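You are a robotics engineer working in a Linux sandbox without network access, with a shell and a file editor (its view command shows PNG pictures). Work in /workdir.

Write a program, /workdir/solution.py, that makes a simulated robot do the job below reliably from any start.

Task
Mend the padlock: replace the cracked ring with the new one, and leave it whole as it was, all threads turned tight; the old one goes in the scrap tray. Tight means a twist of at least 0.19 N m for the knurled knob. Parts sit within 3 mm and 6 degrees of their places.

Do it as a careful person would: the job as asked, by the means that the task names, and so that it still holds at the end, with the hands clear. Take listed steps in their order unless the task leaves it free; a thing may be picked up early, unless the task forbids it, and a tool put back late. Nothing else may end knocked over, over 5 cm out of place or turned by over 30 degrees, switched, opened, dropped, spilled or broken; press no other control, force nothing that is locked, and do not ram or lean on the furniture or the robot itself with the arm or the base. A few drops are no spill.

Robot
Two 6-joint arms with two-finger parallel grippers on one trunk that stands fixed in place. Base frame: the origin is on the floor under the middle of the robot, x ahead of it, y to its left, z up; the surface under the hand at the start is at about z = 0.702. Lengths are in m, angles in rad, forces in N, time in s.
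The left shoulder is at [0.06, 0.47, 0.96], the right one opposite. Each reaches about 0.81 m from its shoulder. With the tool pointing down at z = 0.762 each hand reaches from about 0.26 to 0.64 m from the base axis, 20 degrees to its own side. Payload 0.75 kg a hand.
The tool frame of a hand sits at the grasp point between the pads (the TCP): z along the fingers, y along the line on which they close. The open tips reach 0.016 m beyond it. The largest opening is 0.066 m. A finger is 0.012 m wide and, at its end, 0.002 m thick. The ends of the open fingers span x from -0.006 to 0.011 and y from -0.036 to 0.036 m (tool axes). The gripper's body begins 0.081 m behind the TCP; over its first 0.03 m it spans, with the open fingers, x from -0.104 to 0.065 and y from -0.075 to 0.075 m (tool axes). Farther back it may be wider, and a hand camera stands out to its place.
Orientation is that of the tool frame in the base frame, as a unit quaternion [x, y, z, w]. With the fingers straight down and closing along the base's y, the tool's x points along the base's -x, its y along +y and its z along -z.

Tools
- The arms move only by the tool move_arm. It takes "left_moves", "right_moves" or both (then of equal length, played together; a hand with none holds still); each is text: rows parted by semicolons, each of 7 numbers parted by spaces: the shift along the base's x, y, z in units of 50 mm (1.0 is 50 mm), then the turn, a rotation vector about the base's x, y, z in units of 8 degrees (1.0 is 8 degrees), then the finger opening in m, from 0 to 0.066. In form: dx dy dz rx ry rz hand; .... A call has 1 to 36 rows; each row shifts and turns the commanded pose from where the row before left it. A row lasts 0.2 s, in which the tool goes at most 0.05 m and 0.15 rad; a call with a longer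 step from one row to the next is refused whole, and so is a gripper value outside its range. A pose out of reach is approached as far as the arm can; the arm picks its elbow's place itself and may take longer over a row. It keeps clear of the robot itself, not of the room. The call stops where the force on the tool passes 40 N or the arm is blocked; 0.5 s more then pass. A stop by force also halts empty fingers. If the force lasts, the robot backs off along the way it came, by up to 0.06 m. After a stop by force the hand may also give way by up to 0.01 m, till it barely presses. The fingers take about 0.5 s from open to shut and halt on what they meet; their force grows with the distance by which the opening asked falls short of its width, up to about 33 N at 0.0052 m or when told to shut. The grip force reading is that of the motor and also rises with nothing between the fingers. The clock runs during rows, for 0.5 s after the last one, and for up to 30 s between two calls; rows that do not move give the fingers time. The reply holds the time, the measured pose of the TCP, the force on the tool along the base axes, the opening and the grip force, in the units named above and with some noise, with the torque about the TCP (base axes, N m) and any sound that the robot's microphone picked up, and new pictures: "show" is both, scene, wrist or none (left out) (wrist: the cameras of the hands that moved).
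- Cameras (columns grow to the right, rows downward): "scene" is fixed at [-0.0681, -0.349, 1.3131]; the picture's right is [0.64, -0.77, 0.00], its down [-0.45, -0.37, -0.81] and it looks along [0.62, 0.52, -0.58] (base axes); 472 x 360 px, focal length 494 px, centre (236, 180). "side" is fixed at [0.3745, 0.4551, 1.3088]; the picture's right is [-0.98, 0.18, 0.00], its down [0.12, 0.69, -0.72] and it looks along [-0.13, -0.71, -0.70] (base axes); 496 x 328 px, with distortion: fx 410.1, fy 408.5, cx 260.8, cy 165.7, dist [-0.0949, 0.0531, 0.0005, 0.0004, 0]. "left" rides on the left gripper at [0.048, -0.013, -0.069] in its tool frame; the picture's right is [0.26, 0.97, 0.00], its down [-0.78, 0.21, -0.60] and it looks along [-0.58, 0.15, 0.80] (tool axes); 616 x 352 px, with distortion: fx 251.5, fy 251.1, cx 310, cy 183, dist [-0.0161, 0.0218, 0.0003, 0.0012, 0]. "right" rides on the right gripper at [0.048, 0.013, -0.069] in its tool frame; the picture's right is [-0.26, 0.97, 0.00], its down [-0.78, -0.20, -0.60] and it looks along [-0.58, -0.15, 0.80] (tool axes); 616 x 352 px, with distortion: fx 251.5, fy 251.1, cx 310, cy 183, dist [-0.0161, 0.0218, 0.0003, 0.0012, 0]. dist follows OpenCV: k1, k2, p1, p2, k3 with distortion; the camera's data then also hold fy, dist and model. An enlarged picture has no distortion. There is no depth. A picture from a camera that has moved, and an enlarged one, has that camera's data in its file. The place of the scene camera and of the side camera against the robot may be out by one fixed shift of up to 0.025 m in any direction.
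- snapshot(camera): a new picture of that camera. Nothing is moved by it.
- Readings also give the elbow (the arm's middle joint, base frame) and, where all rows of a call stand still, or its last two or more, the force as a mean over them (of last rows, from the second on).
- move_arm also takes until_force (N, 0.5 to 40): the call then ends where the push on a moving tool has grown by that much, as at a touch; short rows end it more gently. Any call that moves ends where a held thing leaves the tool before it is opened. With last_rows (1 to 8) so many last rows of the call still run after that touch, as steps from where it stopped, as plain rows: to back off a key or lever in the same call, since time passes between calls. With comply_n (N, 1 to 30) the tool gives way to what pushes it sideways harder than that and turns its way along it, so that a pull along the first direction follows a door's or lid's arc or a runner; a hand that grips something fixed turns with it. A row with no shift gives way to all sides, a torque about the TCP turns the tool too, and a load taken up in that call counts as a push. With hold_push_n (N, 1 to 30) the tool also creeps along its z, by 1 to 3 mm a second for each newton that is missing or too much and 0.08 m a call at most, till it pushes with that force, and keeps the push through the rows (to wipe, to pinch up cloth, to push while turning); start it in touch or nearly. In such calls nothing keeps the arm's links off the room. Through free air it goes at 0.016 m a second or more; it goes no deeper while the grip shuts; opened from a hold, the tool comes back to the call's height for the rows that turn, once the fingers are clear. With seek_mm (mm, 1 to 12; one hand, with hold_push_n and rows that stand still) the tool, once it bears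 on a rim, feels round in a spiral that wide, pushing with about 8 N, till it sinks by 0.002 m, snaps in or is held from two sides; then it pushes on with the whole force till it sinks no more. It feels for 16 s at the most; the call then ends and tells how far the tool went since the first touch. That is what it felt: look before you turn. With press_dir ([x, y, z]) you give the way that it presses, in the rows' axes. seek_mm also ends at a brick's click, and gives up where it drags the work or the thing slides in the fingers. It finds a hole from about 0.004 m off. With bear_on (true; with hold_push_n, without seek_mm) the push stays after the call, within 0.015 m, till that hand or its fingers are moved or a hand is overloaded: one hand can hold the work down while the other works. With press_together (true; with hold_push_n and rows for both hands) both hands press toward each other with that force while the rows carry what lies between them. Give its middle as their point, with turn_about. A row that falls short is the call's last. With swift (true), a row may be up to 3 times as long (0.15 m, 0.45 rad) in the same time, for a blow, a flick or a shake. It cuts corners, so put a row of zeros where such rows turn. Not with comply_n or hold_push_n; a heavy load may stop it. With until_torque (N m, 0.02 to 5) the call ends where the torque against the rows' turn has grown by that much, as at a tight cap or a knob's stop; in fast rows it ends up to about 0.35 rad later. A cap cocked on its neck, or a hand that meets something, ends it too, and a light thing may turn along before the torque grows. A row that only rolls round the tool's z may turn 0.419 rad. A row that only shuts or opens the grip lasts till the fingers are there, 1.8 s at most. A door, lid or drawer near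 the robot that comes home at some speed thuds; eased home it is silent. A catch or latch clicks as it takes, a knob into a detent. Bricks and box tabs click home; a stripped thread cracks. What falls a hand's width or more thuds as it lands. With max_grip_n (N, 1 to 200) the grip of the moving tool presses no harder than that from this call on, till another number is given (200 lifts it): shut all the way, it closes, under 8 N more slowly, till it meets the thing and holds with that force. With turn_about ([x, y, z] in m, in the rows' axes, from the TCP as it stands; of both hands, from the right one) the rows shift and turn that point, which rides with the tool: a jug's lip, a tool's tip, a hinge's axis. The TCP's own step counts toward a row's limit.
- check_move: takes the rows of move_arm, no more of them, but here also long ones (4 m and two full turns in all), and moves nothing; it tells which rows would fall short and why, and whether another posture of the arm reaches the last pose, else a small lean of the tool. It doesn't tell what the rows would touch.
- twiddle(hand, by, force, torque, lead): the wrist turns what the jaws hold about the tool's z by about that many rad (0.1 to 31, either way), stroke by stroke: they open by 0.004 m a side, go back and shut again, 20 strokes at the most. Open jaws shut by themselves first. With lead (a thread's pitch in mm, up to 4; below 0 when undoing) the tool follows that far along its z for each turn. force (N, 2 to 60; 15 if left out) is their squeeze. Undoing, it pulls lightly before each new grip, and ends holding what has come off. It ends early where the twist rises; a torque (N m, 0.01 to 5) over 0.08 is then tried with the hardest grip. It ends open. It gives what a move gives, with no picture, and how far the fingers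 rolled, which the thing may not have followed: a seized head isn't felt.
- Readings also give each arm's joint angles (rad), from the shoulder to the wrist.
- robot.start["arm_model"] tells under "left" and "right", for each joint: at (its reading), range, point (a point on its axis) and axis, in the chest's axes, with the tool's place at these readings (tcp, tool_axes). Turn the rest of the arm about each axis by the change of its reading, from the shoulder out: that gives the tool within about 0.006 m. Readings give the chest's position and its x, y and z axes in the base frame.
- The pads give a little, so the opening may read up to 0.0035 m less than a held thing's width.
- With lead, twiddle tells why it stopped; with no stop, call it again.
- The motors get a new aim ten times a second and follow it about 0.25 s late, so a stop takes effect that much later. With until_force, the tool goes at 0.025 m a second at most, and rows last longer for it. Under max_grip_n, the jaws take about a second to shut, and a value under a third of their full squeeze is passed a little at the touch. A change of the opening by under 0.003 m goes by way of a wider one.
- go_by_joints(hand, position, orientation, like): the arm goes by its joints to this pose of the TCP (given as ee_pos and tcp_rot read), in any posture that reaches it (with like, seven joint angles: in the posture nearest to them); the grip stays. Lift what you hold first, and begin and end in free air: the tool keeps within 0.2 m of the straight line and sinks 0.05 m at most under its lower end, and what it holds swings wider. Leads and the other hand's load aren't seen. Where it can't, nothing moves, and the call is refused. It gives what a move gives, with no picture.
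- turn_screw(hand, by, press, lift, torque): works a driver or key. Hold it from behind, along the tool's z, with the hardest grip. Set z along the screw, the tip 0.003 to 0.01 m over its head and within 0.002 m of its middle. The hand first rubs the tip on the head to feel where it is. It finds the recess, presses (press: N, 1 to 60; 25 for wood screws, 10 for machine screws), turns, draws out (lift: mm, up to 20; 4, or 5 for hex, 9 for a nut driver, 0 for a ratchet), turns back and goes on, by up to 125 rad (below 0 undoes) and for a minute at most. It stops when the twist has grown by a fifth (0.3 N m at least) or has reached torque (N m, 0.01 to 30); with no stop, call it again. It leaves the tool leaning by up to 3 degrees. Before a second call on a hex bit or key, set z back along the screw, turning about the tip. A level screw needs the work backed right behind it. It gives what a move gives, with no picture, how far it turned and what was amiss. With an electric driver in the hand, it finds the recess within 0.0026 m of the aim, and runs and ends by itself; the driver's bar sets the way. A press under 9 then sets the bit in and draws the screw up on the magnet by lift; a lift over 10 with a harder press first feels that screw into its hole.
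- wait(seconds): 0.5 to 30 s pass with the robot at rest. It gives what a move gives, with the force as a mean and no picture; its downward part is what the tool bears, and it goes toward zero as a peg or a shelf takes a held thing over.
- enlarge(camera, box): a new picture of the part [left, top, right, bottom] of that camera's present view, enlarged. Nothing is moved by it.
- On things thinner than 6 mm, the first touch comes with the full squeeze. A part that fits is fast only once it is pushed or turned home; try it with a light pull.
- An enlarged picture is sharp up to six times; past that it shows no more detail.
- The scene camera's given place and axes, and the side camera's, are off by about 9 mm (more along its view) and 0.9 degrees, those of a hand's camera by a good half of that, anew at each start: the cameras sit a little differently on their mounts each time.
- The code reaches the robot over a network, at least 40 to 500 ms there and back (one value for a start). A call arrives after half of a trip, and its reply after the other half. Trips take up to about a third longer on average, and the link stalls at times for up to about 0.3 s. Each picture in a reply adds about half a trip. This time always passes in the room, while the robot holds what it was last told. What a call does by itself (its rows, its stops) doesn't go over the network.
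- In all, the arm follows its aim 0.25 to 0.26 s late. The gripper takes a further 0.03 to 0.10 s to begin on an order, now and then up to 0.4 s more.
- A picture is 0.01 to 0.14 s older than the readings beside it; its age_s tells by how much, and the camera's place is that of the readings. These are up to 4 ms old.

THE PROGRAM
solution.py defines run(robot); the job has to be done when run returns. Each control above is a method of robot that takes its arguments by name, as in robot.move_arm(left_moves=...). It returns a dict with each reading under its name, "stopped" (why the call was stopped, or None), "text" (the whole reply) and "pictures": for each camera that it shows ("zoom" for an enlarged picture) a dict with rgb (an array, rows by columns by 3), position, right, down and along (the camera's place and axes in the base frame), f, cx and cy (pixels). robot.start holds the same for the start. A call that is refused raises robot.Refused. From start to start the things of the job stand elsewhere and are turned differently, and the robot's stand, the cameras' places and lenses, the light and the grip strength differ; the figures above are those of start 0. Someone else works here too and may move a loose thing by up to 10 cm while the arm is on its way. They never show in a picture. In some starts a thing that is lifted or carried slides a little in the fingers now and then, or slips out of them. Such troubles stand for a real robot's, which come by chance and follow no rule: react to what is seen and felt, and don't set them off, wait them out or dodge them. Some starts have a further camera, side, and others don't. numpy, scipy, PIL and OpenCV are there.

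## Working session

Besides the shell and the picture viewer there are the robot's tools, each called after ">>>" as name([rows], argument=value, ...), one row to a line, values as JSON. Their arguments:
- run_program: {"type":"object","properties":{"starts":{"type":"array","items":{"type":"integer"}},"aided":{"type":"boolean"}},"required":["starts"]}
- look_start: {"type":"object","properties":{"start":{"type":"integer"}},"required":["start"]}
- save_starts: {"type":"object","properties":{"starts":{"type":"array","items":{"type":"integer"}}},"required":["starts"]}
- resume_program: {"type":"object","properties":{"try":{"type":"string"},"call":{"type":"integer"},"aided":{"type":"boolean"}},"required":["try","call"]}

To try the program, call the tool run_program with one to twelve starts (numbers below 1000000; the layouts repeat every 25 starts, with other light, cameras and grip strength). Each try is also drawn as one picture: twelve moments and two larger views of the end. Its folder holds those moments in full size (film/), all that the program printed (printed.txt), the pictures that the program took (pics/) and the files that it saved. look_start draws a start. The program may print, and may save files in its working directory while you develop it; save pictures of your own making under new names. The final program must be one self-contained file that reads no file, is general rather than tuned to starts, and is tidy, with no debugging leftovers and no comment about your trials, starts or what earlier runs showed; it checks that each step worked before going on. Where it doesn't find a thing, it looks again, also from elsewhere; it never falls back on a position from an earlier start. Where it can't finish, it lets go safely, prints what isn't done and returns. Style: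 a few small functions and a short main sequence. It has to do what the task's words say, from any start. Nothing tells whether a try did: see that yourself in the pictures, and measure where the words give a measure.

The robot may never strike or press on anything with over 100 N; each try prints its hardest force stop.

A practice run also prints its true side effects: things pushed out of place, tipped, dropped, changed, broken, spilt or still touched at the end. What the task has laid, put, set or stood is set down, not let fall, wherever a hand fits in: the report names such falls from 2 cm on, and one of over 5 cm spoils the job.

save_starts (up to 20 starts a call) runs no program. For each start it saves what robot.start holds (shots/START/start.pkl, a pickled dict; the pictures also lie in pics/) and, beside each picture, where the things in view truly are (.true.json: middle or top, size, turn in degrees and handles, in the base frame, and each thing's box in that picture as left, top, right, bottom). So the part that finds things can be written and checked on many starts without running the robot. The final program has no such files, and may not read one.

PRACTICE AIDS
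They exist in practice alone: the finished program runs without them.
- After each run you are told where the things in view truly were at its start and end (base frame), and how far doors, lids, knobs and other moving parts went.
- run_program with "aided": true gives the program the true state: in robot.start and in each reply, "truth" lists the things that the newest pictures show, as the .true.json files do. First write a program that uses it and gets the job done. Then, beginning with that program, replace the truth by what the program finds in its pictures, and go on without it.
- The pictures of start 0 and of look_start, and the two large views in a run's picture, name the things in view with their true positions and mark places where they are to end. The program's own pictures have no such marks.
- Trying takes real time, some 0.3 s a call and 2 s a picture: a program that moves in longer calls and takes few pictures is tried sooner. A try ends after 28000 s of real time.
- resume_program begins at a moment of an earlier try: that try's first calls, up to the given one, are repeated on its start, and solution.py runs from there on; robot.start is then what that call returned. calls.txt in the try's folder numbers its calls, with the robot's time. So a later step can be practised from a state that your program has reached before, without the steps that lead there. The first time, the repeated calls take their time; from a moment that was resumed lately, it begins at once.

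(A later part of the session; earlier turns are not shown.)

>>> run_program(starts=[300,301,302,303,304,305,306,307,308,309,310,311])

```text
start 300: the program ran to its end; ended at 800 s after 458 calls; force stops 0; side effects: none; picture: runs/047_start300/film.png
truly, at the start (base frame, m): letter ring middle [0.425, -0.05, 0.73], turned -90.0 degrees; letter ring middle [0.425, -0.05, 0.742], turned -90.0 degrees; letter ring middle [0.425, -0.05, 0.754], turned -90.0 degrees; new ring middle [0.365, -0.038, 0.718], turned 169.0 degrees; end plate middle [0.444, -0.05, 0.777], turned -90.0 degrees; knurled knob middle [0.425, -0.05, 0.792], turned -90.0 degrees; cracked ring middle [0.425, -0.05, 0.766], turned -90.0 degrees; scrap top [0.408, 0.053, 0.716], turned -151.0 degrees; scrap tray middle [0.408, 0.053, 0.723], turned -151.0 degrees; padlock frame middle [0.444, -0.05, 0.751], turned -90.0 degrees; mending board middle [0.425, -0.05, 0.711], turned -90.0 degrees; steel tray middle [0.61, 0.425, 0.716], turned -88.0 degrees; striped rag middle [0.82, 0.07, 0.956], its own corners [[0.787, 0.252, 0.942], [0.748, -0.056, 0.942], [0.916, -0.043, 0.942], [0.934, 0.144, 0.942]], 60% lying open
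truly, at the end (base frame, m): letter ring middle [0.424, -0.049, 0.73], turned -92.0 degrees; letter ring middle [0.424, -0.05, 0.742], turned -92.0 degrees; letter ring middle [0.424, -0.05, 0.754], turned -92.0 degrees; new ring middle [0.424, -0.05, 0.766], turned -92.0 degrees; end plate middle [0.443, -0.05, 0.777], turned -92.0 degrees; knurled knob middle [0.424, -0.049, 0.792], turned 89.0 degrees; cracked ring middle [0.408, 0.054, 0.722], turned -138.0 degrees; scrap top [0.408, 0.054, 0.716], turned -152.0 degrees; spanner middle [0.34, 0.65, 0.706], turned -10.0 degrees; steel tray middle [0.61, 0.425, 0.716], turned -88.0 degrees
The knob is tight: the wrist read 0.31 N m.
The padlock is mended.

start 301: the program ran to its end; ended at 731 s after 439 calls; force stops 0; side effects: none; picture: runs/047_start301/film.png
truly, at the start (base frame, m): letter ring middle [0.425, 0.0, 0.73], turned -90.0 degrees; letter ring middle [0.425, 0.0, 0.742], turned -90.0 degrees; letter ring middle [0.425, 0.0, 0.754], turned -90.0 degrees; new ring middle [0.36, -0.062, 0.718], turned 83.0 degrees; end plate middle [0.444, 0.0, 0.777], turned -90.0 degrees; knurled knob middle [0.425, 0.0, 0.792], turned -90.0 degrees; cracked ring middle [0.425, 0.0, 0.766], turned -90.0 degrees; scrap top [0.32, 0.063, 0.713], turned 97.0 degrees; padlock frame middle [0.444, 0.0, 0.751], turned -90.0 degrees; scrap tray middle [0.318, 0.063, 0.72], turned 97.0 degrees; mending board middle [0.425, 0.0, 0.711], turned -90.0 degrees
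truly, at the end (base frame, m): letter ring middle [0.422, 0.003, 0.73], turned -92.0 degrees; letter ring middle [0.422, 0.003, 0.742], turned -92.0 degrees; letter ring middle [0.422, 0.003, 0.754], turned -92.0 degrees; new ring middle [0.422, 0.003, 0.766], turned -93.0 degrees; end plate middle [0.441, 0.002, 0.777], turned -93.0 degrees; knurled knob middle [0.422, 0.003, 0.792], turned -135.0 degrees; cracked ring middle [0.315, 0.065, 0.718], turned -73.0 degrees; scrap top [0.316, 0.065, 0.713], turned 96.0 degrees; spanner middle [0.34, 0.7, 0.706], turned -10.0 degrees
The knob is tight: the wrist read 0.29 N m.
The padlock is mended.

start 302: the program ran to its end; ended at 537 s after 385 calls; force stops 0; side effects: none; picture: runs/047_start302/film.png
truly, at the start (base frame, m): letter ring middle [0.425, 0.15, 0.73], turned -90.0 degrees; letter ring middle [0.425, 0.15, 0.742], turned -90.0 degrees; letter ring middle [0.425, 0.15, 0.754], turned -90.0 degrees; new ring middle [0.419, 0.221, 0.718], turned -9.0 degrees; end plate middle [0.444, 0.15, 0.777], turned -90.0 degrees; knurled knob middle [0.425, 0.15, 0.792], turned -90.0 degrees; cracked ring middle [0.425, 0.15, 0.766], turned -90.0 degrees; scrap top [0.341, 0.132, 0.716], turned -176.0 degrees; scrap tray middle [0.341, 0.132, 0.723], turned -176.0 degrees; padlock frame middle [0.444, 0.15, 0.751], turned -90.0 degrees; mending board middle [0.425, 0.15, 0.711], turned -90.0 degrees; steel tray middle [0.61, 0.625, 0.716], turned -88.0 degrees
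truly, at the end (base frame, m): letter ring middle [0.424, 0.151, 0.73], turned -92.0 degrees; letter ring middle [0.424, 0.151, 0.742], turned -92.0 degrees; letter ring middle [0.424, 0.151, 0.754], turned -92.0 degrees; new ring middle [0.424, 0.151, 0.766], turned -92.0 degrees; end plate middle [0.443, 0.15, 0.777], turned -92.0 degrees; knurled knob middle [0.424, 0.151, 0.792], turned 102.0 degrees; cracked ring middle [0.34, 0.133, 0.722], turned -82.0 degrees; scrap top [0.34, 0.132, 0.716], turned -176.0 degrees; padlock frame middle [0.443, 0.15, 0.751], turned -91.0 degrees; scrap tray middle [0.34, 0.132, 0.723], turned -176.0 degrees; mending board middle [0.424, 0.15, 0.711], turned -90.0 degrees
The knob is tight: the wrist read 0.29 N m.
The padlock is mended.

start 303: the program ran to its end; ended at 587 s after 407 calls; force stops 0; side effects: none; picture: runs/047_start303/film.png
truly, at the start (base frame, m): letter ring middle [0.425, 0.1, 0.73], turned -90.0 degrees; letter ring middle [0.425, 0.1, 0.742], turned -90.0 degrees; letter ring middle [0.425, 0.1, 0.754], turned -90.0 degrees; new ring middle [0.494, 0.215, 0.718], turned 10.0 degrees; end plate middle [0.444, 0.1, 0.777], turned -90.0 degrees; knurled knob middle [0.425, 0.1, 0.792], turned -90.0 degrees; cracked ring middle [0.425, 0.1, 0.766], turned -90.0 degrees; scrap top [0.425, -0.015, 0.716], turned -90.0 degrees; scrap tray middle [0.425, -0.015, 0.723], turned -90.0 degrees; padlock frame middle [0.444, 0.1, 0.751], turned -90.0 degrees; mending board middle [0.425, 0.1, 0.711], turned -90.0 degrees; striped rag middle [0.82, 0.22, 0.956], its own corners [[0.787, 0.402, 0.942], [0.748, 0.094, 0.942], [0.916, 0.107, 0.942], [0.934, 0.294, 0.942]], 60%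 lying open
truly, at the end (base frame, m): letter ring middle [0.424, 0.101, 0.73], turned -92.0 degrees; letter ring middle [0.424, 0.101, 0.742], turned -91.0 degrees; letter ring middle [0.424, 0.101, 0.754], turned -91.0 degrees; new ring middle [0.424, 0.101, 0.766], turned -91.0 degrees; end plate middle [0.443, 0.101, 0.777], turned -93.0 degrees; knurled knob middle [0.424, 0.101, 0.792], turned 122.0 degrees; cracked ring middle [0.425, -0.014, 0.722], turned 48.0 degrees; scrap top [0.425, -0.015, 0.716], turned -90.0 degrees
The knob is tight: the wrist read 0.31 N m.
The padlock is mended.

start 304: the program ran to its end; ended at 661 s after 408 calls; force stops 0; side effects: none; picture: runs/047_start304/film.png
truly, at the start (base frame, m): letter ring middle [0.475, 0.1, 0.73], turned -90.0 degrees; letter ring middle [0.475, 0.1, 0.742], turned -90.0 degrees; letter ring middle [0.475, 0.1, 0.754], turned -90.0 degrees; new ring middle [0.531, 0.239, 0.718], turned 159.0 degrees; end plate middle [0.494, 0.1, 0.777], turned -90.0 degrees; knurled knob middle [0.475, 0.1, 0.792], turned -90.0 degrees; cracked ring middle [0.475, 0.1, 0.766], turned -90.0 degrees; scrap top [0.381, 0.09, 0.715], turned -53.0 degrees; scrap tray middle [0.38, 0.09, 0.722], turned -53.0 degrees; padlock frame middle [0.494, 0.1, 0.751], turned -90.0 degrees; mending board middle [0.475, 0.1, 0.711], turned -90.0 degrees
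truly, at the end (base frame, m): letter ring middle [0.474, 0.1, 0.73], turned -91.0 degrees; letter ring middle [0.474, 0.1, 0.742], turned -91.0 degrees; letter ring middle [0.474, 0.1, 0.754], turned -91.0 degrees; new ring middle [0.474, 0.101, 0.766], turned -91.0 degrees; end plate middle [0.493, 0.1, 0.777], turned -92.0 degrees; knurled knob middle [0.474, 0.101, 0.792], turned 126.0 degrees; cracked ring middle [0.378, 0.089, 0.72], turned -96.0 degrees; scrap top [0.38, 0.09, 0.714], turned -53.0 degrees
The knob is tight: the wrist read 0.30 N m.
The padlock is mended.

start 305: the program ran to its end; ended at 570 s after 409 calls; force stops 0; side effects: none; picture: runs/047_start305/film.png
truly, at the start (base frame, m): letter ring middle [0.425, 0.15, 0.73], turned -90.0 degrees; letter ring middle [0.425, 0.15, 0.742], turned -90.0 degrees; letter ring middle [0.425, 0.15, 0.754], turned -90.0 degrees; new ring middle [0.385, 0.298, 0.718], turned 3.0 degrees; end plate middle [0.444, 0.15, 0.777], turned -90.0 degrees; knurled knob middle [0.425, 0.15, 0.792], turned -90.0 degrees; cracked ring middle [0.425, 0.15, 0.766], turned -90.0 degrees; scrap top [0.425, 0.035, 0.716], turned -90.0 degrees; scrap tray middle [0.425, 0.035, 0.723], turned -90.0 degrees; padlock frame middle [0.444, 0.15, 0.751], turned -90.0 degrees; mending board middle [0.425, 0.15, 0.711], turned -90.0 degrees; large screwdriver middle [0.791, 0.015, 0.955], turned 96.0 degrees
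truly, at the end (base frame, m): letter ring middle [0.423, 0.151, 0.73], turned -91.0 degrees; letter ring middle [0.423, 0.151, 0.742], turned -91.0 degrees; letter ring middle [0.423, 0.152, 0.754], turned -91.0 degrees; new ring middle [0.423, 0.152, 0.766], turned -91.0 degrees; end plate middle [0.442, 0.151, 0.777], turned -92.0 degrees; knurled knob middle [0.423, 0.152, 0.792], turned 127.0 degrees; cracked ring middle [0.423, 0.036, 0.722], turned -166.0 degrees; scrap top [0.423, 0.036, 0.716], turned -90.0 degrees; padlock frame middle [0.442, 0.151, 0.751], turned -92.0 degrees; mending board middle [0.423, 0.151, 0.711], turned -90.0 degrees
The knob is tight: the wrist read 0.33 N m.
The padlock is mended.

start 306: the program ran to its end; ended at 915 s after 532 calls; force stops 0; side effects: none; picture: runs/047_start306/film.png
truly, at the start (base frame, m): letter ring middle [0.525, 0.1, 0.73], turned -90.0 degrees; letter ring middle [0.525, 0.1, 0.742], turned -90.0 degrees; letter ring middle [0.525, 0.1, 0.754], turned -90.0 degrees; new ring middle [0.427, 0.326, 0.708], turned -7.0 degrees; end plate middle [0.544, 0.1, 0.777], turned -90.0 degrees; knurled knob middle [0.525, 0.1, 0.792], turned -90.0 degrees; cracked ring middle [0.525, 0.1, 0.766], turned -90.0 degrees; scrap top [0.47, 0.18, 0.716], turned 90.0 degrees; scrap tray middle [0.47, 0.18, 0.723], turned 90.0 degrees; padlock frame middle [0.544, 0.1, 0.751], turned -90.0 degrees; mending board middle [0.525, 0.1, 0.711], turned -90.0 degrees
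truly, at the end (base frame, m): letter ring middle [0.518, 0.104, 0.73], turned -92.0 degrees; letter ring middle [0.518, 0.104, 0.742], turned -92.0 degrees; letter ring middle [0.518, 0.105, 0.754], turned -92.0 degrees; new ring middle [0.518, 0.104, 0.766], turned -94.0 degrees; end plate middle [0.537, 0.103, 0.777], turned -93.0 degrees; knurled knob middle [0.518, 0.104, 0.792], turned 113.0 degrees; cracked ring middle [0.465, 0.184, 0.722], turned -92.0 degrees; scrap top [0.465, 0.184, 0.716], turned 89.0 degrees; scrap tray middle [0.465, 0.184, 0.723], turned 89.0 degrees
Trouble: the end plate is not where it should be
Trouble: the end plate could not be gripped where it lay
Trouble: the end plate could not be gripped where it lay
Trouble: the end plate could not be gripped where it lay
The knob is tight: the wrist read 0.30 N m.
The padlock is mended.

start 307: the program ran to its end; ended at 677 s after 427 calls; force stops 0; side effects: none; picture: runs/047_start307/film.png
truly, at the start (base frame, m): letter ring middle [0.425, 0.15, 0.73], turned -90.0 degrees; letter ring middle [0.425, 0.15, 0.742], turned -90.0 degrees; letter ring middle [0.425, 0.15, 0.754], turned -90.0 degrees; new ring middle [0.302, 0.099, 0.708], turned 142.0 degrees; end plate middle [0.444, 0.15, 0.777], turned -90.0 degrees; knurled knob middle [0.425, 0.15, 0.792], turned -90.0 degrees; cracked ring middle [0.425, 0.15, 0.766], turned -90.0 degrees; scrap top [0.425, 0.035, 0.716], turned -90.0 degrees; scrap tray middle [0.425, 0.035, 0.723], turned -90.0 degrees; padlock frame middle [0.444, 0.15, 0.751], turned -90.0 degrees; mending board middle [0.425, 0.15, 0.711], turned -90.0 degrees; striped rag middle [0.82, 0.27, 0.956], its own corners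 [[0.787, 0.452, 0.942], [0.748, 0.144, 0.942], [0.916, 0.157, 0.942], [0.934, 0.344, 0.942]], 60% lying open
truly, at the end (base frame, m): letter ring middle [0.425, 0.15, 0.73], turned -91.0 degrees; letter ring middle [0.425, 0.15, 0.742], turned -91.0 degrees; letter ring middle [0.425, 0.15, 0.754], turned -91.0 degrees; new ring middle [0.424, 0.15, 0.766], turned -91.0 degrees; end plate middle [0.443, 0.15, 0.777], turned -92.0 degrees; knurled knob middle [0.424, 0.151, 0.792], turned -146.0 degrees; cracked ring middle [0.425, 0.034, 0.722], turned -11.0 degrees; scrap top [0.424, 0.036, 0.716], turned -90.0 degrees; padlock frame middle [0.443, 0.15, 0.751], turned -91.0 degrees; mending board middle [0.425, 0.15, 0.711], turned -90.0 degrees
Trouble: stopped in row 8 (left hand): the held thing left the tool; the commanded pose is now the measured one
The knob is tight: the wrist read 0.30 N m.
The padlock is mended.

start 308: the program ran to its end; ended at 702 s after 435 calls; force stops 0; side effects: none; picture: runs/047_start308/film.png
truly, at the start (base frame, m): letter ring middle [0.475, -0.05, 0.73], turned -90.0 degrees; letter ring middle [0.475, -0.05, 0.742], turned -90.0 degrees; letter ring middle [0.475, -0.05, 0.754], turned -90.0 degrees; new ring middle [0.409, 0.083, 0.718], turned 92.0 degrees; end plate middle [0.494, -0.05, 0.777], turned -90.0 degrees; knurled knob middle [0.475, -0.05, 0.792], turned -90.0 degrees; cracked ring middle [0.475, -0.05, 0.766], turned -90.0 degrees; scrap top [0.496, -0.147, 0.716], turned -54.0 degrees; scrap tray middle [0.496, -0.147, 0.723], turned -54.0 degrees; padlock frame middle [0.494, -0.05, 0.751], turned -90.0 degrees; mending board middle [0.475, -0.05, 0.711],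 turned -90.0 degrees; large screwdriver middle [0.841, -0.185, 0.955], turned 96.0 degrees
truly, at the end (base frame, m): letter ring middle [0.472, -0.052, 0.73], turned -91.0 degrees; letter ring middle [0.472, -0.052, 0.742], turned -91.0 degrees; letter ring middle [0.472, -0.052, 0.754], turned -91.0 degrees; new ring middle [0.473, -0.051, 0.766], turned -89.0 degrees; end plate middle [0.492, -0.052, 0.777], turned -91.0 degrees; knurled knob middle [0.473, -0.051, 0.792], turned 115.0 degrees; cracked ring middle [0.499, -0.148, 0.722], turned -43.0 degrees; scrap top [0.495, -0.148, 0.716], turned -54.0 degrees; spanner middle [0.39, 0.65, 0.706], turned -10.0 degrees
The knob is tight: the wrist read 0.29 N m.
The padlock is mended.

start 309: the program ran to its end; ended at 534 s after 366 calls; force stops 0; side effects: none; picture: runs/047_start309/film.png
truly, at the start (base frame, m): letter ring middle [0.475, 0.1, 0.73], turned -90.0 degrees; letter ring middle [0.475, 0.1, 0.742], turned -90.0 degrees; letter ring middle [0.475, 0.1, 0.754], turned -90.0 degrees; new ring middle [0.521, 0.183, 0.718], turned 106.0 degrees; end plate middle [0.494, 0.1, 0.777], turned -90.0 degrees; knurled knob middle [0.475, 0.1, 0.792], turned -90.0 degrees; cracked ring middle [0.475, 0.1, 0.766], turned -90.0 degrees; scrap top [0.475, -0.015, 0.716], turned -90.0 degrees; scrap tray middle [0.475, -0.015, 0.723], turned -90.0 degrees; padlock frame middle [0.494, 0.1, 0.751], turned -90.0 degrees; mending board middle [0.475, 0.1, 0.711], turned -90.0 degrees
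truly, at the end (base frame, m): letter ring middle [0.472, 0.102, 0.73], turned -92.0 degrees; letter ring middle [0.472, 0.102, 0.742], turned -92.0 degrees; letter ring middle [0.472, 0.102, 0.754], turned -92.0 degrees; new ring middle [0.472, 0.102, 0.766], turned -92.0 degrees; end plate middle [0.491, 0.101, 0.777], turned -92.0 degrees; knurled knob middle [0.472, 0.102, 0.792], turned 122.0 degrees; cracked ring middle [0.472, -0.014, 0.722], turned -163.0 degrees; scrap top [0.472, -0.014, 0.716], turned -91.0 degrees
The knob is tight: the wrist read 0.32 N m.
The padlock is mended.

start 310: the program ran to its end; ended at 686 s after 402 calls; force stops 0; side effects: none; picture: runs/047_start310/film.png
truly, at the start (base frame, m): letter ring middle [0.425, 0.1, 0.73], turned -90.0 degrees; letter ring middle [0.425, 0.1, 0.742], turned -90.0 degrees; letter ring middle [0.425, 0.1, 0.754], turned -90.0 degrees; new ring middle [0.361, 0.065, 0.718], turned -16.0 degrees; end plate middle [0.444, 0.1, 0.777], turned -90.0 degrees; knurled knob middle [0.425, 0.1, 0.792], turned -90.0 degrees; cracked ring middle [0.425, 0.1, 0.766], turned -90.0 degrees; scrap top [0.333, 0.249, 0.715], turned -144.0 degrees; scrap tray middle [0.332, 0.249, 0.722], turned -144.0 degrees; padlock frame middle [0.444, 0.1, 0.751], turned -90.0 degrees; mending board middle [0.425, 0.1, 0.711], turned -90.0 degrees; striped rag middle [0.82, 0.22, 0.956], its own corners [[0.787, 0.402, 0.942], [0.748, 0.094, 0.942], [0.916, 0.107, 0.942], [0.934, 0.294, 0.942]], 60% lying open
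truly, at the end (base frame, m): letter ring middle [0.424, 0.102, 0.73], turned -91.0 degrees; letter ring middle [0.424, 0.102, 0.742], turned -91.0 degrees; letter ring middle [0.424, 0.102, 0.754], turned -91.0 degrees; new ring middle [0.424, 0.102, 0.766], turned -91.0 degrees; end plate middle [0.443, 0.101, 0.777], turned -92.0 degrees; knurled knob middle [0.423, 0.102, 0.792], turned 111.0 degrees; cracked ring middle [0.33, 0.251, 0.721], turned -111.0 degrees; scrap top [0.331, 0.251, 0.715], turned -143.0 degrees; scrap tray middle [0.33, 0.251, 0.722], turned -143.0 degrees
The knob is tight: the wrist read 0.31 N m.
The padlock is mended.

start 311: the program ran to its end; ended at 733 s after 467 calls; force stops 0; side effects: none; picture: runs/047_start311/film.png
truly, at the start (base frame, m): letter ring middle [0.475, 0.05, 0.73], turned -90.0 degrees; letter ring middle [0.475, 0.05, 0.742], turned -90.0 degrees; letter ring middle [0.475, 0.05, 0.754], turned -90.0 degrees; new ring middle [0.574, 0.009, 0.713], turned 26.0 degrees; end plate middle [0.494, 0.05, 0.777], turned -90.0 degrees; knurled knob middle [0.475, 0.05, 0.792], turned -90.0 degrees; cracked ring middle [0.475, 0.05, 0.766], turned -90.0 degrees; scrap top [0.466, 0.183, 0.716], turned -167.0 degrees; padlock frame middle [0.494, 0.05, 0.751], turned -90.0 degrees; mending board middle [0.475, 0.05, 0.711], turned -90.0 degrees; scrap tray middle [0.466, 0.183, 0.723], turned -167.0 degrees
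truly, at the end (base frame, m): letter ring middle [0.471, 0.053, 0.73], turned -92.0 degrees; letter ring middle [0.471, 0.053, 0.742], turned -92.0 degrees; letter ring middle [0.471, 0.053, 0.754], turned -92.0 degrees; new ring middle [0.471, 0.053, 0.766], turned -92.0 degrees; end plate middle [0.49, 0.052, 0.777], turned -93.0 degrees; knurled knob middle [0.471, 0.053, 0.792], turned 105.0 degrees; cracked ring middle [0.464, 0.186, 0.722], turned 38.0 degrees; scrap top [0.464, 0.186, 0.716], turned -168.0 degrees; scrap tray middle [0.464, 0.186, 0.723], turned -168.0 degrees
The knob is tight: the wrist read 0.33 N m.
The padlock is mended.
```

```bash
cd /workdir && md5sum solution.py dev/final_a.py && wc solution.py && ls runs | tail -15 && ls runs/047_start306
```

```text
dab1a9a8ceb36b7e95daf3862190713a  solution.py
dab1a9a8ceb36b7e95daf3862190713a  dev/final_a.py
 1498  9809 73963 solution.py
045_start258
045_start261
046_start258
047_start300
047_start301
047_start302
047_start303
047_start304
047_start305
047_start306
047_start307
047_start308
047_start309
047_start310
047_start311
calls.txt
film
film.png
pics
printed.txt
solution.py
```

```bash
cd /workdir && sed -n 1,520p solution.py
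```

```text
"""Mend the letter padlock: knob off, end plate off, change the top ring, end plate on, knob on and tight.

Unless said otherwise, poses are in the board's frame: the origin on its top under the spindle, x toward the pin."""
import contextlib
import functools
import itertools

import cv2
import numpy as np
from numpy.linalg import inv, norm
from scipy.spatial import ConvexHull
from scipy.spatial.transform import Rotation

MM, DEG, QUARTER = 0.001, np.pi / 180, np.pi / 2
OPEN = 0.066


class Trouble(Exception):
    """A step did not work."""


# ---------------------------------------------------------------- poses and shapes

def pose(shift=(0, 0, 0), turn=(0, 0, 0)):
    """4x4 pose from a shift and a rotation vector."""
    T = np.eye(4)
    T[:3, :3], T[:3, 3] = cv2.Rodrigues(np.array(turn, float))[0], shift
    return T


def carry(T, points):
    return np.asarray(points) @ T[:3, :3].T + T[:3, 3]


def gap(a, b):
    """Shift and rotation vector that lead from pose a to pose b."""
    return np.r_[b[:3, 3] - a[:3, 3], Rotation.from_matrix(b[:3, :3] @ a[:3, :3].T).as_rotvec()]


def moved(T, step):
    """Pose T shifted, and turned about its own origin, by a step as gap gives it."""
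    out = pose(turn=step[3:]) @ T
    out[:3, 3] = T[:3, 3] + step[:3]
    return out


def raised(T, height):
    return pose([0, 0, height]) @ T


def spun(angle):
    return pose(turn=[0, 0, angle])


def pitched(angle):
    return pose(turn=[0, angle, 0])


def lean(T):
    return np.arccos(np.clip(T[..., 2, 2], -1, 1))


def spread(*sigmas):
    return np.diag(np.square(sigmas))


def ramp(value, low, high):
    return np.clip((value - low) / (high - low), 0, 1)


def loop(x0, x1, half, radius, z):
    """Outline of a rectangle with rounded corners at height z; sizes in mm."""
    corners = [(x1 - radius, half - radius), (x0 + radius, half - radius),
               (x0 + radius, radius - half), (x1 - radius, radius - half)]
    return np.array([[x + radius * np.cos(a), y + radius * np.sin(a), z] for k, (x, y) in enumerate(corners)
                     for a in np.linspace(k, k + 1, 11) * np.pi / 2]) * MM


def circle(radius, z, x=0):
    return loop(x - radius, x + radius, radius, radius, z)


TINTS = {
    'wood': lambda r, g, b: np.maximum(ramp(r - b, 25, 45) * ramp(g - b - .3 * (r - b), 0, 8) * ramp(g / r, 1.1, 1.03)
                                       * ramp(b / r, .17, .3), ramp(np.minimum(r, g), 185, 205)),
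    'brass': lambda r, g, b: ramp(r, 35, 60) * ramp(g / r, .4, .5) * ramp(g / r, 1.05, .95) * ramp(b / r, .36, .24),
    'blue': lambda r, g, b: ramp(b / g + .15 * ramp(b, 220, 250), 1.15, 1.4) * ramp(b / r, 1.05, 1.4),
    'red': lambda r, g, b: ramp(r / g, 1.2, 1.45) * ramp(g - b - .3 * (r - b), 4, -4),
    'steel': lambda r, g, b: (ramp(g / r, .5, .62) * ramp(g / r, 1.3, 1.1)
                              * ramp(b / r, .2, .35) * ramp(b / r, 1.4, 1.15)),
    'dark': lambda r, g, b: ramp(r, 110, 60),
    'any': lambda r, g, b: 0 * r + .5,
}


class Shape:
    """A convex body, which in pictures may consist of several convex parts.

    Rims are further edges, each with +1 if it shows whole from above, -1 if from below, else 0. Edges are looked for
    only above the given z; on a body with two faces, above means toward the camera."""

    def __init__(self, tint, layers, rims=(), above=-1.0, parts=()):
        self.tint, self.rims, self.above, self.parts = tint, rims, above, parts or [self]
        self.points = np.vstack(layers)
        self.planes = np.unique(ConvexHull(self.points).equations.round(6), axis=0)
        self.size, self.core = np.ptp(self.points, axis=0), self.points * [0.62, 0.62, 0]

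    def beyond(self, T, points):
        """How far each point lies outside each face of the body at pose T."""
        return carry(inv(T), points) @ self.planes[:, :3].T + self.planes[:, 3]


def distance(points, bodies):
    """Distance of each point from the nearest of the bodies, each a shape with its pose."""
    return np.min([shape.beyond(T, points).max(axis=-1) for shape, T, *_ in bodies], axis=0)


def box(xs, ys, zs):
    return Shape('any', [[[x * MM, y * MM, z * MM] for x in xs for y in ys for z in zs]])


BOARD = Shape('wood', [loop(-85, 85, 170, 0, z) for z in (-10, 0)])
BOARD_TOP = Shape('wood', [BOARD.points], [(loop(-18.5, 56.6, 18.5, 0, 9.5), 1)], above=-0.1 * MM)
POCKET = box((-36, 73), (-36, 36), (-200, 9.5))
TABLE = box((-900, 900), (-900, 900), (-200, -10))
GROUND = [(shape, np.eye(4)) for shape in (POCKET, box((-85, 85), (-170, 170), (-200, 0)), TABLE)]
SHELF = box((168, 900), (-900, 900), (90, 260))
TRUNK = box((-900, 168), (-900, 900), (0, 940))     # in the base frame
TRAY = Shape('red', [loop(-x, x, x - 5, r, z) for x, r, z in ((38, 3, -11), (41.5, 5.5, -8.5), (42.7, 8.4, 10.7))])
TRAY_WALLS = [box((39.5 * s, 42.5 * s), (-37.5, 37.5), (-11, 11)) for s in (1, -1)] + [
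    box((-42.5, 42.5), (34.5 * s, 37.5 * s), (-11, 11)) for s in (1, -1)]
TRAY_FLOOR = box((-42.5, 42.5), (-37.5, 37.5), (-11, -7))
STUD_TOP = 79 * MM
FRAME = [Shape('brass', [loop(-17.8, 55.8, 17.8, 11.4, z) for z in (9.5, 12)], above=11 * MM),
         Shape('any', [circle(17.7, 12), circle(17.7, 46.8), circle(16.5, 48)], above=13 * MM),
         Shape('any', [circle(6, z, 44) for z in (12, 61)], above=13 * MM),
         Shape('any', [circle(2.9, z, 44) for z in (61, 69)], above=62 * MM),
         Shape('any', [circle(6, z) for z in (48, 61)], above=49 * MM),
         Shape('any', [circle(3.8, 61), circle(3.8, 77.7), circle(2.7, 79)], above=62 * MM)]
RING = Shape('blue', [circle(r, z * s) for r, z in ((17.7, 4.8), (16.5, 6)) for s in (1, -1)],
             [(circle(r, 4.8 * s)[::way], s) for r, way in ((7.2, 1), (17.7, -1)) for s in (1, -1)], 4 * MM)
# A to H round a ring, each as one line (x, y, ...) in a cell of 45 by 28
LETTERS = [[12, 25, 21, 3, 31, 26, 28, 19, 16, 18],
           [14, 14, 25, 14, 29, 11, 29, 7, 25, 4, 14, 4, 14, 25, 26, 24, 30, 22, 30, 17, 25, 14],
           [30, 8, 27, 4, 19, 4, 14, 8, 14, 19, 19, 25, 26, 25, 31, 21],
           [14, 4, 24, 4, 31, 10, 31, 19, 24, 25, 14, 25, 14, 4],
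           [29, 4, 15, 4, 15, 14, 28, 14, 15, 14, 15, 25, 30, 25],
           [29, 4, 16, 4, 16, 16, 29, 16, 16, 16, 16, 26],
           [30, 7, 25, 4, 19, 4, 13, 9, 13, 20, 18, 24, 25, 24, 31, 22, 31, 16, 25, 16],
           [14, 4, 14, 25, 14, 14, 30, 14, 30, 4, 30, 25]]
PLATE = Shape('brass', [loop(-36.8, 36.8, 17.8, 11.4, z) for z in (-4, 4)],
              [(circle(4.4, 4 * s, x), s) for x in (25, -19) for s in (1, -1)])
HEAD = Shape('any', [circle(r, z) for r, z in ((9.4, -4.6), (13.5, -2.6), (13.5, 7.8), (10.75, 11))],
             [(circle(r, z), up) for r, z, up in ((9.4, -4.6, 0), (13.5, -2.6, 0), (13.5, 7.8, 0), (10.75, 11, 1))])
NECK = Shape('any', [circle(9, -11), circle(9, -4.6)], [(circle(r, -11), -1) for r in (9, 4.2)])
KNOB = Shape('steel', [HEAD.points[44:], circle(9, -11)], parts=[HEAD, NECK])
FINGERS = [Shape('dark', [np.array([[9, -.08, 16], [9, 1.6, 16], [-1.05, -.08, 16], [-1.05, 1.6, 16], [18.75, 4.5, -34],
                                    [18.75, 23.75, -34], [-17.8, 4.5, -34], [-30, 24, -34]]) * [MM, s * MM, MM]],
                 above=-6 * MM) for s in (1, -1)]
KNUCKLES = [Shape('dark', [[[x * MM, s * y * MM, z * MM] for y in (3, 26) for x, z in
                            ((19, -32), (28, -38), (31, -47), (27, -80), (-36, -80), (-36, -40))]]) for s in (1, -1)]


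# ---------------------------------------------------------------- pictures

class Picture:
    """An undistorted picture with its camera's pose and the bodies (shape, pose, margin) that stand in its view."""

    def __init__(self, data):
        rgb, self.f, self.bodies, self.earlier, self.streaks = data['rgb'], data['f'], [], None, {}
        self.centre, self.size = np.array([data['cx'], data['cy']]) - 0.5, np.array(rgb.shape[1::-1])
        if 'dist' in data:
            lens = np.array([[self.f, 0, self.centre[0]], [0, self.f, self.centre[1]], [0, 0, 1]])
            rgb = cv2.undistort(rgb, lens, np.array(data['dist']))
        self.rgb = cv2.GaussianBlur(rgb.astype(np.float32), (0, 0), 0.6)
        axes = np.array([data['right'], data['down'], data['along']]).T
        self.pose = pose(data['position'], Rotation.from_matrix(axes).as_rotvec())

    def project(self, points):
        seen = carry(inv(self.pose), points)
        return seen[..., :2] / np.maximum(seen[..., 2:], 2 * MM) * self.f + self.centre

    def colours(self, pixels):
        pixels = np.clip(pixels, 0, self.size - 1).astype(np.float32)
        return cv2.remap(self.rgb, pixels, None, cv2.INTER_LINEAR)

    def clear(self, points, bodies):
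        """Whether none of the bodies stands between the camera and each of the points."""
        clear = np.ones(points.shape[:-1], bool)
        for shape, T, margin in bodies:
            eye = shape.beyond(T, self.pose[:3, 3])
            closing = eye - shape.beyond(T, points[clear]) + 1e-12
            crossing = (eye - margin) / closing
            enters = np.where(closing > 0, crossing, 0).max(axis=-1, initial=0)
            clear[clear] = enters > np.where(closing < 0, crossing, 1).min(axis=-1, initial=1)
        return clear

    def sees(self, points, more=()):
        """Whether the points are in the picture with no body before them."""
        seen = (abs(self.project(points) - self.size / 2) < self.size / 2 - 3).all(axis=-1)
        seen[seen] = self.clear(points[seen], [*self.bodies, *more])
        return seen

    def agreement(self, pixels, normals, blur):
        """How clearly, from -1 to 1, edges run through the pixels across the normals, at that much blur."""
        blur = 1.3 ** round(np.log(max(blur, 0.7)) / np.log(1.3))
        if blur not in self.streaks:
            smooth = cv2.GaussianBlur(np.sqrt(self.rgb + 10), (0, 0), blur) * blur
            slope = cv2.Sobel(smooth, -1, 1, 0) + 1j * cv2.Sobel(smooth, -1, 0, 1)
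            self.streaks[blur] = (slope ** 2).sum(axis=2) / ((abs(slope) ** 2).sum(axis=2) + 2)
        column, row = np.moveaxis(np.clip(np.rint(pixels), 0, self.size - 1).astype(int), -1, 0)
        return (self.streaks[blur][row, column] @ (normals @ [1, -1j]) ** 2).real / (len(normals) + 5)

    def changed(self, points):
        """How much, from 0 to 1, the points look different from what an earlier picture from the same place showed."""
        if self.earlier is None:
            return 0
        now, pixels = self.colours(self.project(points)), self.earlier.project(points)
        differences = [norm(np.sqrt(now + 10) - np.sqrt(self.earlier.colours(pixels + shift) + 10), axis=-1)
                       for shift in itertools.product((-1, 0, 1), repeat=2)]
        return ramp(np.min(differences, axis=0), 0.8, 2.5) * self.earlier.sees(points)


def tinted(name, colours):
    return TINTS[name](*np.moveaxis(colours + 4, -1, 0))


def trace(pic, T, path, side=1):
    """Points every few pixels round a closed path on a thing at pose T, with their normals in the picture."""
    path = np.vstack([path, path[0]])
    steps = np.diff(pic.project(carry(T, path)), axis=0)
    run = np.r_[0, np.cumsum(np.minimum(norm(steps, axis=1), 900) + 1e-9)]
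    at = np.arange(0.5, run[-1], min(4, run[-1] / 24 + 0.1))
    normals = steps[np.searchsorted(run, at) - 1] @ [[0, -side], [side, 0]]
    return np.array([np.interp(at, run, c) for c in path.T]).T, normals / (norm(normals, axis=1)[:, None] + 1e-12)


def outline(pic, T, shape):
    """Points on the silhouette and the facing rims of a shape at pose T, with normals that lead out of it."""
    eye, rows = (inv(T) @ pic.pose)[:3, 3], []
    for part in shape.parts:
        order = cv2.convexHull(pic.project(carry(T, part.points)).astype(np.float32), returnPoints=False)[:, 0]
        face = round(eye[2] / norm(eye)) if len(part.rims) > 1 else 1
        for path, up in (part.points[order], None), *part.rims:
            points, normals = trace(pic, T, path, up or 1)
            screens = [(other, T, 0.3 * MM) for other in shape.parts if other is not part]
            screens += [] if up is None or (eye[2] - path[0, 2]) * up > 0 else [(part, T, -0.05 * MM)]
            keep = ((points[:, 2] * face > part.above) | (face == 0)) & pic.clear(carry(T, points), screens)
            rows.append(np.hstack([carry(T, points), normals])[keep])
    return np.hsplit(np.vstack(rows), [3])


def edges(pic, tint, pixels, normals, reach):
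    """Offsets along the normals of the best edge within reach (pixels), and whether there is one."""
    along = np.arange(-reach - 2, reach + 2.1, 0.5)
    lines = pixels[:, None] + along[:, None] * normals[:, None]
    across = (normals @ [[0, 1], [-1, 0]])[:, None]
    colour = sum(pic.colours(lines + k * across) for k in (-1, 0, 1)) / 3
    slope, inside = norm(colour[:, 5:-3] - colour[:, 3:-5], axis=2), tinted(tint, colour)
    peak = (slope >= np.roll(slope, 1, 1)) & (slope >= np.roll(slope, -1, 1)) & (slope > 6)
    peak[:, [0, -1]] = False
    near = np.exp(-(along[4:-4] / reach) ** 2)
    score = peak * np.sqrt(slope) * near * (0.1 + inside[:, :-8]) * (1.4 - inside[:, 8:])
    row, best = np.arange(len(score)), np.maximum(score.argmax(axis=1), 1)
    a, b, c = (slope[row, best + k] for k in (-1, 0, 1))
    return along[4 + best] + np.clip(0.25 * (a - c) / (a - 2 * b + c - 1e-6), -.5, .5), score.max(axis=1) > 0


def sightings(pic, pieces, reach):
    """Visible outline points of shapes at their poses, with normals, the offsets of their edges and which have one."""
    rows = [np.zeros((0, 7))]
    for shape, T in pieces:
        points, normals = outline(pic, T, shape)
        keep = pic.sees(points, [(other, at, 0.3 * MM) for other, at in pieces if other is not shape])
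        if keep.any():
            found = edges(pic, shape.tint, pic.project(points[keep]), normals[keep], reach)
            rows.append(np.column_stack([points[keep], normals[keep], *found]))
    rows = np.vstack(rows)
    return rows[:, :3], rows[:, 3:5], rows[:, 5], rows[:, 6] > 0


def fit(pic, pieces, T, doubt, reach, step=np.zeros(6)):
    """Fit a thing (shapes with their poses on it) to the picture's edges. T and the covariance doubt are the guess.

    Gives the step from T in the thing's own frame, the covariance that is left and the share of its outline found."""
    left, share, grain = doubt, 0.0, max(1, pic.f / 400)
    for reach in grain * np.geomspace(reach, 2.5, 2 + int(2 * np.log(reach / 2.5))):
        now = T @ pose(step[:3], step[3:])
        points, normals, offset, found = sightings(pic, [(shape, now @ at) for shape, at in pieces], reach)
        if len(points) < 12:
            return step, doubt, 0.0
        pixels = pic.project(points)
        nudges = [T @ pose(s[:3], s[3:]) @ inv(now) for s in step + 1e-5 * np.eye(6)]
        slopes = np.array([((pic.project(carry(n, points)) - pixels) * normals).sum(1) for n in nudges]).T / 1e-5
        wanted = offset + slopes @ step
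        for width in reach * np.array([1, .6, .4, .3, .3]):
            weight = found / (1 + ((wanted - slopes @ step) / width) ** 2) ** 2 / (0.8 + reach / 8) ** 2
            left = inv(inv(doubt) + slopes.T @ (slopes * weight[:, None]))
            step = left @ slopes.T @ (weight * wanted)
        good = found & (abs(wanted - slopes @ step) < 1.2 * grain)
        share = good.sum() / (len(good) + 5)
    return step, left, share


def square(half, cell):
    """Points of a level grid round the origin."""
    count = int(half / cell)
    return np.mgrid[-count:count + 1, -count:count + 1, :1][..., 0].transpose(1, 2, 0) * cell


def match(pics, shape, centre, half, turns):
    """Level poses within half (x, y) of the centre where the shape shows by its tint or as a change, best first."""
    def mean(area):
        sums = [cv2.filter2D(layer, -1, area / area.sum())[near] for layer in (votes, views)]
        return (sums[0] - 0.25) / (sums[1] + 0.5)

    cell, rim, radius = shape.size[0] / 60 + MM, shape.size[1] / 6, norm(shape.size[:2]) / 2
    grid, around = square(max(half) + radius + rim, cell) + centre, square(radius + rim, cell)
    near, top = (abs(grid - centre)[..., :2] < half).all(axis=-1), grid + [0, 0, shape.points[:, 2].max()]
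    votes, views, scores = 0.0, 0.0, []
    for pic in pics:
        colours, seen = pic.colours(pic.project(top)), pic.sees(top)
        more = tinted('red', colours) + 3 * tinted('brass', colours) if shape is BOARD else 2 * pic.changed(top)
        votes, views = votes + (2 * tinted(shape.parts[0].tint, colours) + more - 1) * seen, views + seen
    for turn in turns:
        out = shape.beyond(raised(spun(turn), MM), around).max(axis=-1)
        scores.append((mean(out < 0) - mean((out >= 0) & (out < rim))) / 2)
    scores, spots = np.array(scores), grid[near]
    while scores.max() > 0.12:
        turn, spot = np.unravel_index(scores.argmax(), scores.shape)
        yield pose(spots[spot], [0, 0, turns[turn]])
        scores[:, norm(spots - spots[spot], axis=1) < 1.5 * radius] = 0


def read_letters(pics, T, known):
    """The pose T of a ring, turned so that its letters run upright from its x axis; None if they can't be read.

    If they are known to do so roughly, less of them has to be made out."""
    def strokes(band):
        return np.subtract(*(cv2.GaussianBlur(np.tile(band, 3), (0, 0), blur) for blur in (1, 4)))[:, 360:720]

    def overlap(a, b):
        return np.fft.irfft((np.fft.rfft(a) * np.fft.rfft(b).conj()).sum(axis=-2))

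    angle, z = np.meshgrid(np.arange(360) * DEG, np.linspace(4.1, -4.1, 28) * MM)
    outward = np.dstack([np.cos(angle), np.sin(angle), 0 * z])
    points = carry(T, outward * RING.size[0] / 2 + z[..., None] * [0, 0, 1])
    lines = [np.reshape(line, (-1, 2)) + [45 * k, 0] for k, line in enumerate(LETTERS)]
    letters = strokes(cv2.polylines(np.zeros(z.shape, np.float32), lines, False, 1, 3))
    wanted = np.array([[np.roll(np.rot90(letters, 2 * flip), rise, 0) for flip in (0, 1)] for rise in range(-6, 7)])
    scores, share, nearby = np.zeros((2, 360)), 0, np.arange(-15, 16)
    for pic in pics:
        rays = pic.pose[:3, 3] - points
        seen = pic.sees(points) & ((outward @ T[:3, :3].T * rays).sum(axis=2) > 0.15 * norm(rays, axis=2))
        shown = strokes(pic.colours(pic.project(points))[..., 1]) * seen
        likeness = overlap(shown, wanted) / (norm(shown) * np.sqrt(abs(overlap(seen, wanted ** 2))) + 1e-6)
        scores, share = scores + likeness.max(axis=0) * seen.mean(), share + seen.mean()
    scores /= max(share, 0.19)
    scores[0, nearby] += 0.12 * known
    flip, turn = np.unravel_index(scores.argmax(), scores.shape)
    best, scores[flip, (turn + nearby) % 360] = scores.max(), 0
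    return T @ spun(turn * DEG) @ pose(turn=[flip * np.pi, 0, 0]) if best > max(scores.max(), 0.55) + 0.12 else None


def cracked(pic, T):
    """Whether a thin dark line runs right across the face that a ring at pose T turns to the camera."""
    (angle, radius), facing = np.meshgrid(np.arange(360) * DEG, np.linspace(9, 15, 13)), -T[:3, 2] @ pic.pose[:3, 2]
    face = np.full(angle.shape, 6 * np.sign(facing))
    points = carry(T, np.dstack([radius * np.cos(angle), radius * np.sin(angle), face]) * MM)
    seen = pic.sees(points) & (abs(facing) > 0.5)
    blue = pic.colours(pic.project(points))[..., 2] * seen
    dark = seen & (blue < 0.45 * np.minimum(np.roll(blue, 15, 1), np.roll(blue, -15, 1)))
    return dark.any(axis=1).mean() > 0.8


def credit(pic, shape, T, colour=0.5, blur=0.3 * MM, shifts=np.zeros((1, 3))):
    """How well, up to 1, the picture shows the edges of a shape at pose T, for each of some small shifts.

    The wrong colour takes that share of it away."""
    (points, normals), core = outline(pic, T, shape), carry(T, shape.core[::4])
    seen, core = pic.sees(points), core[pic.sees(core)]
    if not len(core) or not seen.any():
        return np.zeros(len(shifts))
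    some = np.flatnonzero(seen)[::seen.sum() // 150 + 1]
    offsets = (pic.project(T[:3, 3] + shifts) - pic.project(T[:3, 3]))[:, None]
    edge = pic.agreement(pic.project(points[some]) + offsets, normals[some], blur * pic.f / norm(gap(T, pic.pose)[:3]))
    tint = tinted(shape.tint, pic.colours(pic.project(core) + offsets)).mean(axis=1)
    return edge * ramp(seen.mean(), 0, 0.5) * (1 - colour * ramp(tint, 0.5, 0))


def slide(pic, shape, T, slack):
    """The pose T, shifted level by up to slack to where the shape shows best."""
    shifts = square(slack, MM).reshape(-1, 3)
    return pose(shifts[credit(pic, shape, T, blur=0.8 * MM, shifts=shifts).argmax()]) @ T


def refine(pic, shape, T, doubt, reach=8, axes=np.eye(4)):
    """Pose of a shape fitted from the guess T, whose doubt is given along the axes of another pose."""
    about = pose(T[:3, 3] - axes[:3, 3]) @ axes
    step = fit(pic, [(shape, inv(about) @ T)], about, doubt, reach)[0]
    return about @ pose(step[:3], step[3:]) @ inv(about) @ T


# ---------------------------------------------------------------- the arm

DOWN = pose(turn=[0, np.pi, 0])
JOINTS = [0, 1, 3, 4, 5, 6]
FRICTION = np.array([4, 13, 6, 2, 2, 7]) * 0.001        # how far each joint trails its aim, rad
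DROOP = np.array([0, -21, -10, 0, 0, 0]) * 0.001        # about how far it sags under the arm's weight
GIVE = np.array([0, -4, -1.8, 0, 0, 0]) * 0.001         # and under each newton in the hand
JITTER = np.array([0, .6, -1.3, 0, 1, 0])               # how the joints stray together from one move to the next
REACH = 0.6032                                          # shoulder to wrist
HAND = 0.2                                              # wrist to TCP
LEAST_WRIST_BEND = 0.2                                  # a straighter wrist can't swing the tool every way
FIRST_DOUBT = spread(*[.008] * 3, *[.05] * 3, .02, .02, .01, .003, .003, .1, *[.006] * 3, *[.01] * 3)
PUSHED = spread(*[0] * 6, .005, .005, 0, 0, 0, .1, *[0] * 6)


def hand(tips, yaw=0.0, tilt=0.0):
    """Pose of a tool that points down with its fingertips at a place and its camera looking along yaw."""
    return pose(tips, [0, 0, yaw]) @ pose(turn=[0, -tilt, 0]) @ DOWN @ pose([-3 * MM, 0, -16 * MM])


def fingers(opening, shapes=FINGERS + KNUCKLES):
    return [(shape, pose([0, opening / 2 * (-1) ** k, 0])) for k, shape in enumerate(shapes)]


class Arm:
    """One arm. From its own pictures it learns 18 errors: of its joints, of the board's pose, of its camera's mount."""

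    def __init__(self, robot, name):
        self.robot, self.name = robot, name
        model, chest = robot.start['arm_model'][name], np.array(robot.start['chest position'])
        self.zero, self.limits = np.array(model['at'])[JOINTS], np.array(model['range'])[JOINTS].T
        self.limits[0, 4] = LEAST_WRIST_BEND
        self.pivots = np.array(model['point'])[JOINTS] + chest
        self.axes = np.array([np.array(model['axis'][j]) / norm(model['axis'][j]) for j in JOINTS])
        self.home = pose(model['tcp'] + chest, Rotation.from_matrix(np.transpose(model['tool_axes'])).as_rotvec())
        self.leftward = np.r_[0, 0, 0, 0, 0, -np.sign(self.axes[5] @ self.home[:3, 2])]
        self.lens = Picture(robot.start['pictures'][name])
        self.take(robot.start)
        self.rough_mount = inv(self.forward(self.read)[0]) @ self.lens.pose
        self.aim, self.grip, self.burden, self.droop = None, OPEN, 0, DROOP
        self.assume(np.eye(4))

    def assume(self, board):
        """Start learning afresh from a rough pose of the board in the base frame."""
        self.rough_board, self.errors, self.doubt, self.looked = board, np.zeros(18), FIRST_DOUBT, self.read
        self.views, self.viewed = [], []

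    @property
    def q(self):
        return self.read + self.errors[:6]

    @property
    def sag(self):
        return self.droop + self.burden * GIVE

    @property
    def board(self):
        """The board's pose in the base frame."""
        return self.rough_board @ pose(self.errors[6:9], self.errors[9:12])

    @property
    def mount(self):
        return self.rough_mount @ pose(self.errors[12:15], self.errors[15:])

    @property
    def tool(self):
        return self.tool_at(self.q)

    @property
    def shoulder(self):
        return carry(inv(self.board), self.pivots[1])

    def tool_at(self, q):
        return inv(self.board) @ self.forward(q)[0]

    def forward(self, q):
        """Tool pose in the base frame at joint angles q, and the Jacobian there."""
        T, axes, pivots = np.eye(4), [], []
        for axis, pivot, angle in zip(self.axes, self.pivots, q - self.zero):
            axes.append(T[:3, :3] @ axis)
            pivots.append(carry(T, pivot))
            turn = pose(turn=axis * angle)
            turn[:3, 3] = pivot - turn[:3, :3] @ pivot
            T = T @ turn
        T = T @ self.home
        return T, np.hstack([np.cross(axes, T[:3, 3] - pivots), axes]).T

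    def stretch(self, tools):
        """Line from the shoulder to the wrist at each tool pose, and how far it goes beyond the arm's reach."""
        wrist = tools[..., :3, 3] - HAND * tools[..., :3, 2] - self.shoulder
        least_bend = np.maximum(0.175 - wrist[..., 2] / REACH, 0.065)
        return wrist, norm(wrist, axis=-1) - REACH * np.cos(least_bend)

    def inverse(self, T):
        """Joint angles that put the tool at T, leaning it a little at the end of the reach; or None."""
        for _ in range(3):
            wrist, over = self.stretch(T)
            T = moved(T, np.r_[0, 0, 0, np.cross(T[:3, 2], wrist) / REACH * np.clip(over, 0, 5 * MM) / HAND])
        q = np.array([self.zero[0], .5, 1.3, 0, 1.3, 0])
        for _ in range(30):
            now, jacobian = self.forward(q)
            miss = gap(now, self.board @ T)
            if abs(miss).max() < 2e-5:
                return q if (q == np.clip(q, *self.limits * .99)).all() else None
            step = np.linalg.solve(jacobian.T @ jacobian + 1e-6 * np.eye(6), jacobian.T @ miss)
            q = q + step * min(1, 0.5 / abs(step[:5]).max())
            q[2], q[5] = max(q[2], 0.25), (q[5] + np.pi) % (2 * np.pi) - np.pi
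        return None

    def reach(self, T):
        q = self.inverse(T)
        if q is None:
            raise Trouble('a pose is out of reach')
        return q

    def effort(self, tools):
        """How awkward each of the tool poses is; infinite where it is out of reach."""
```

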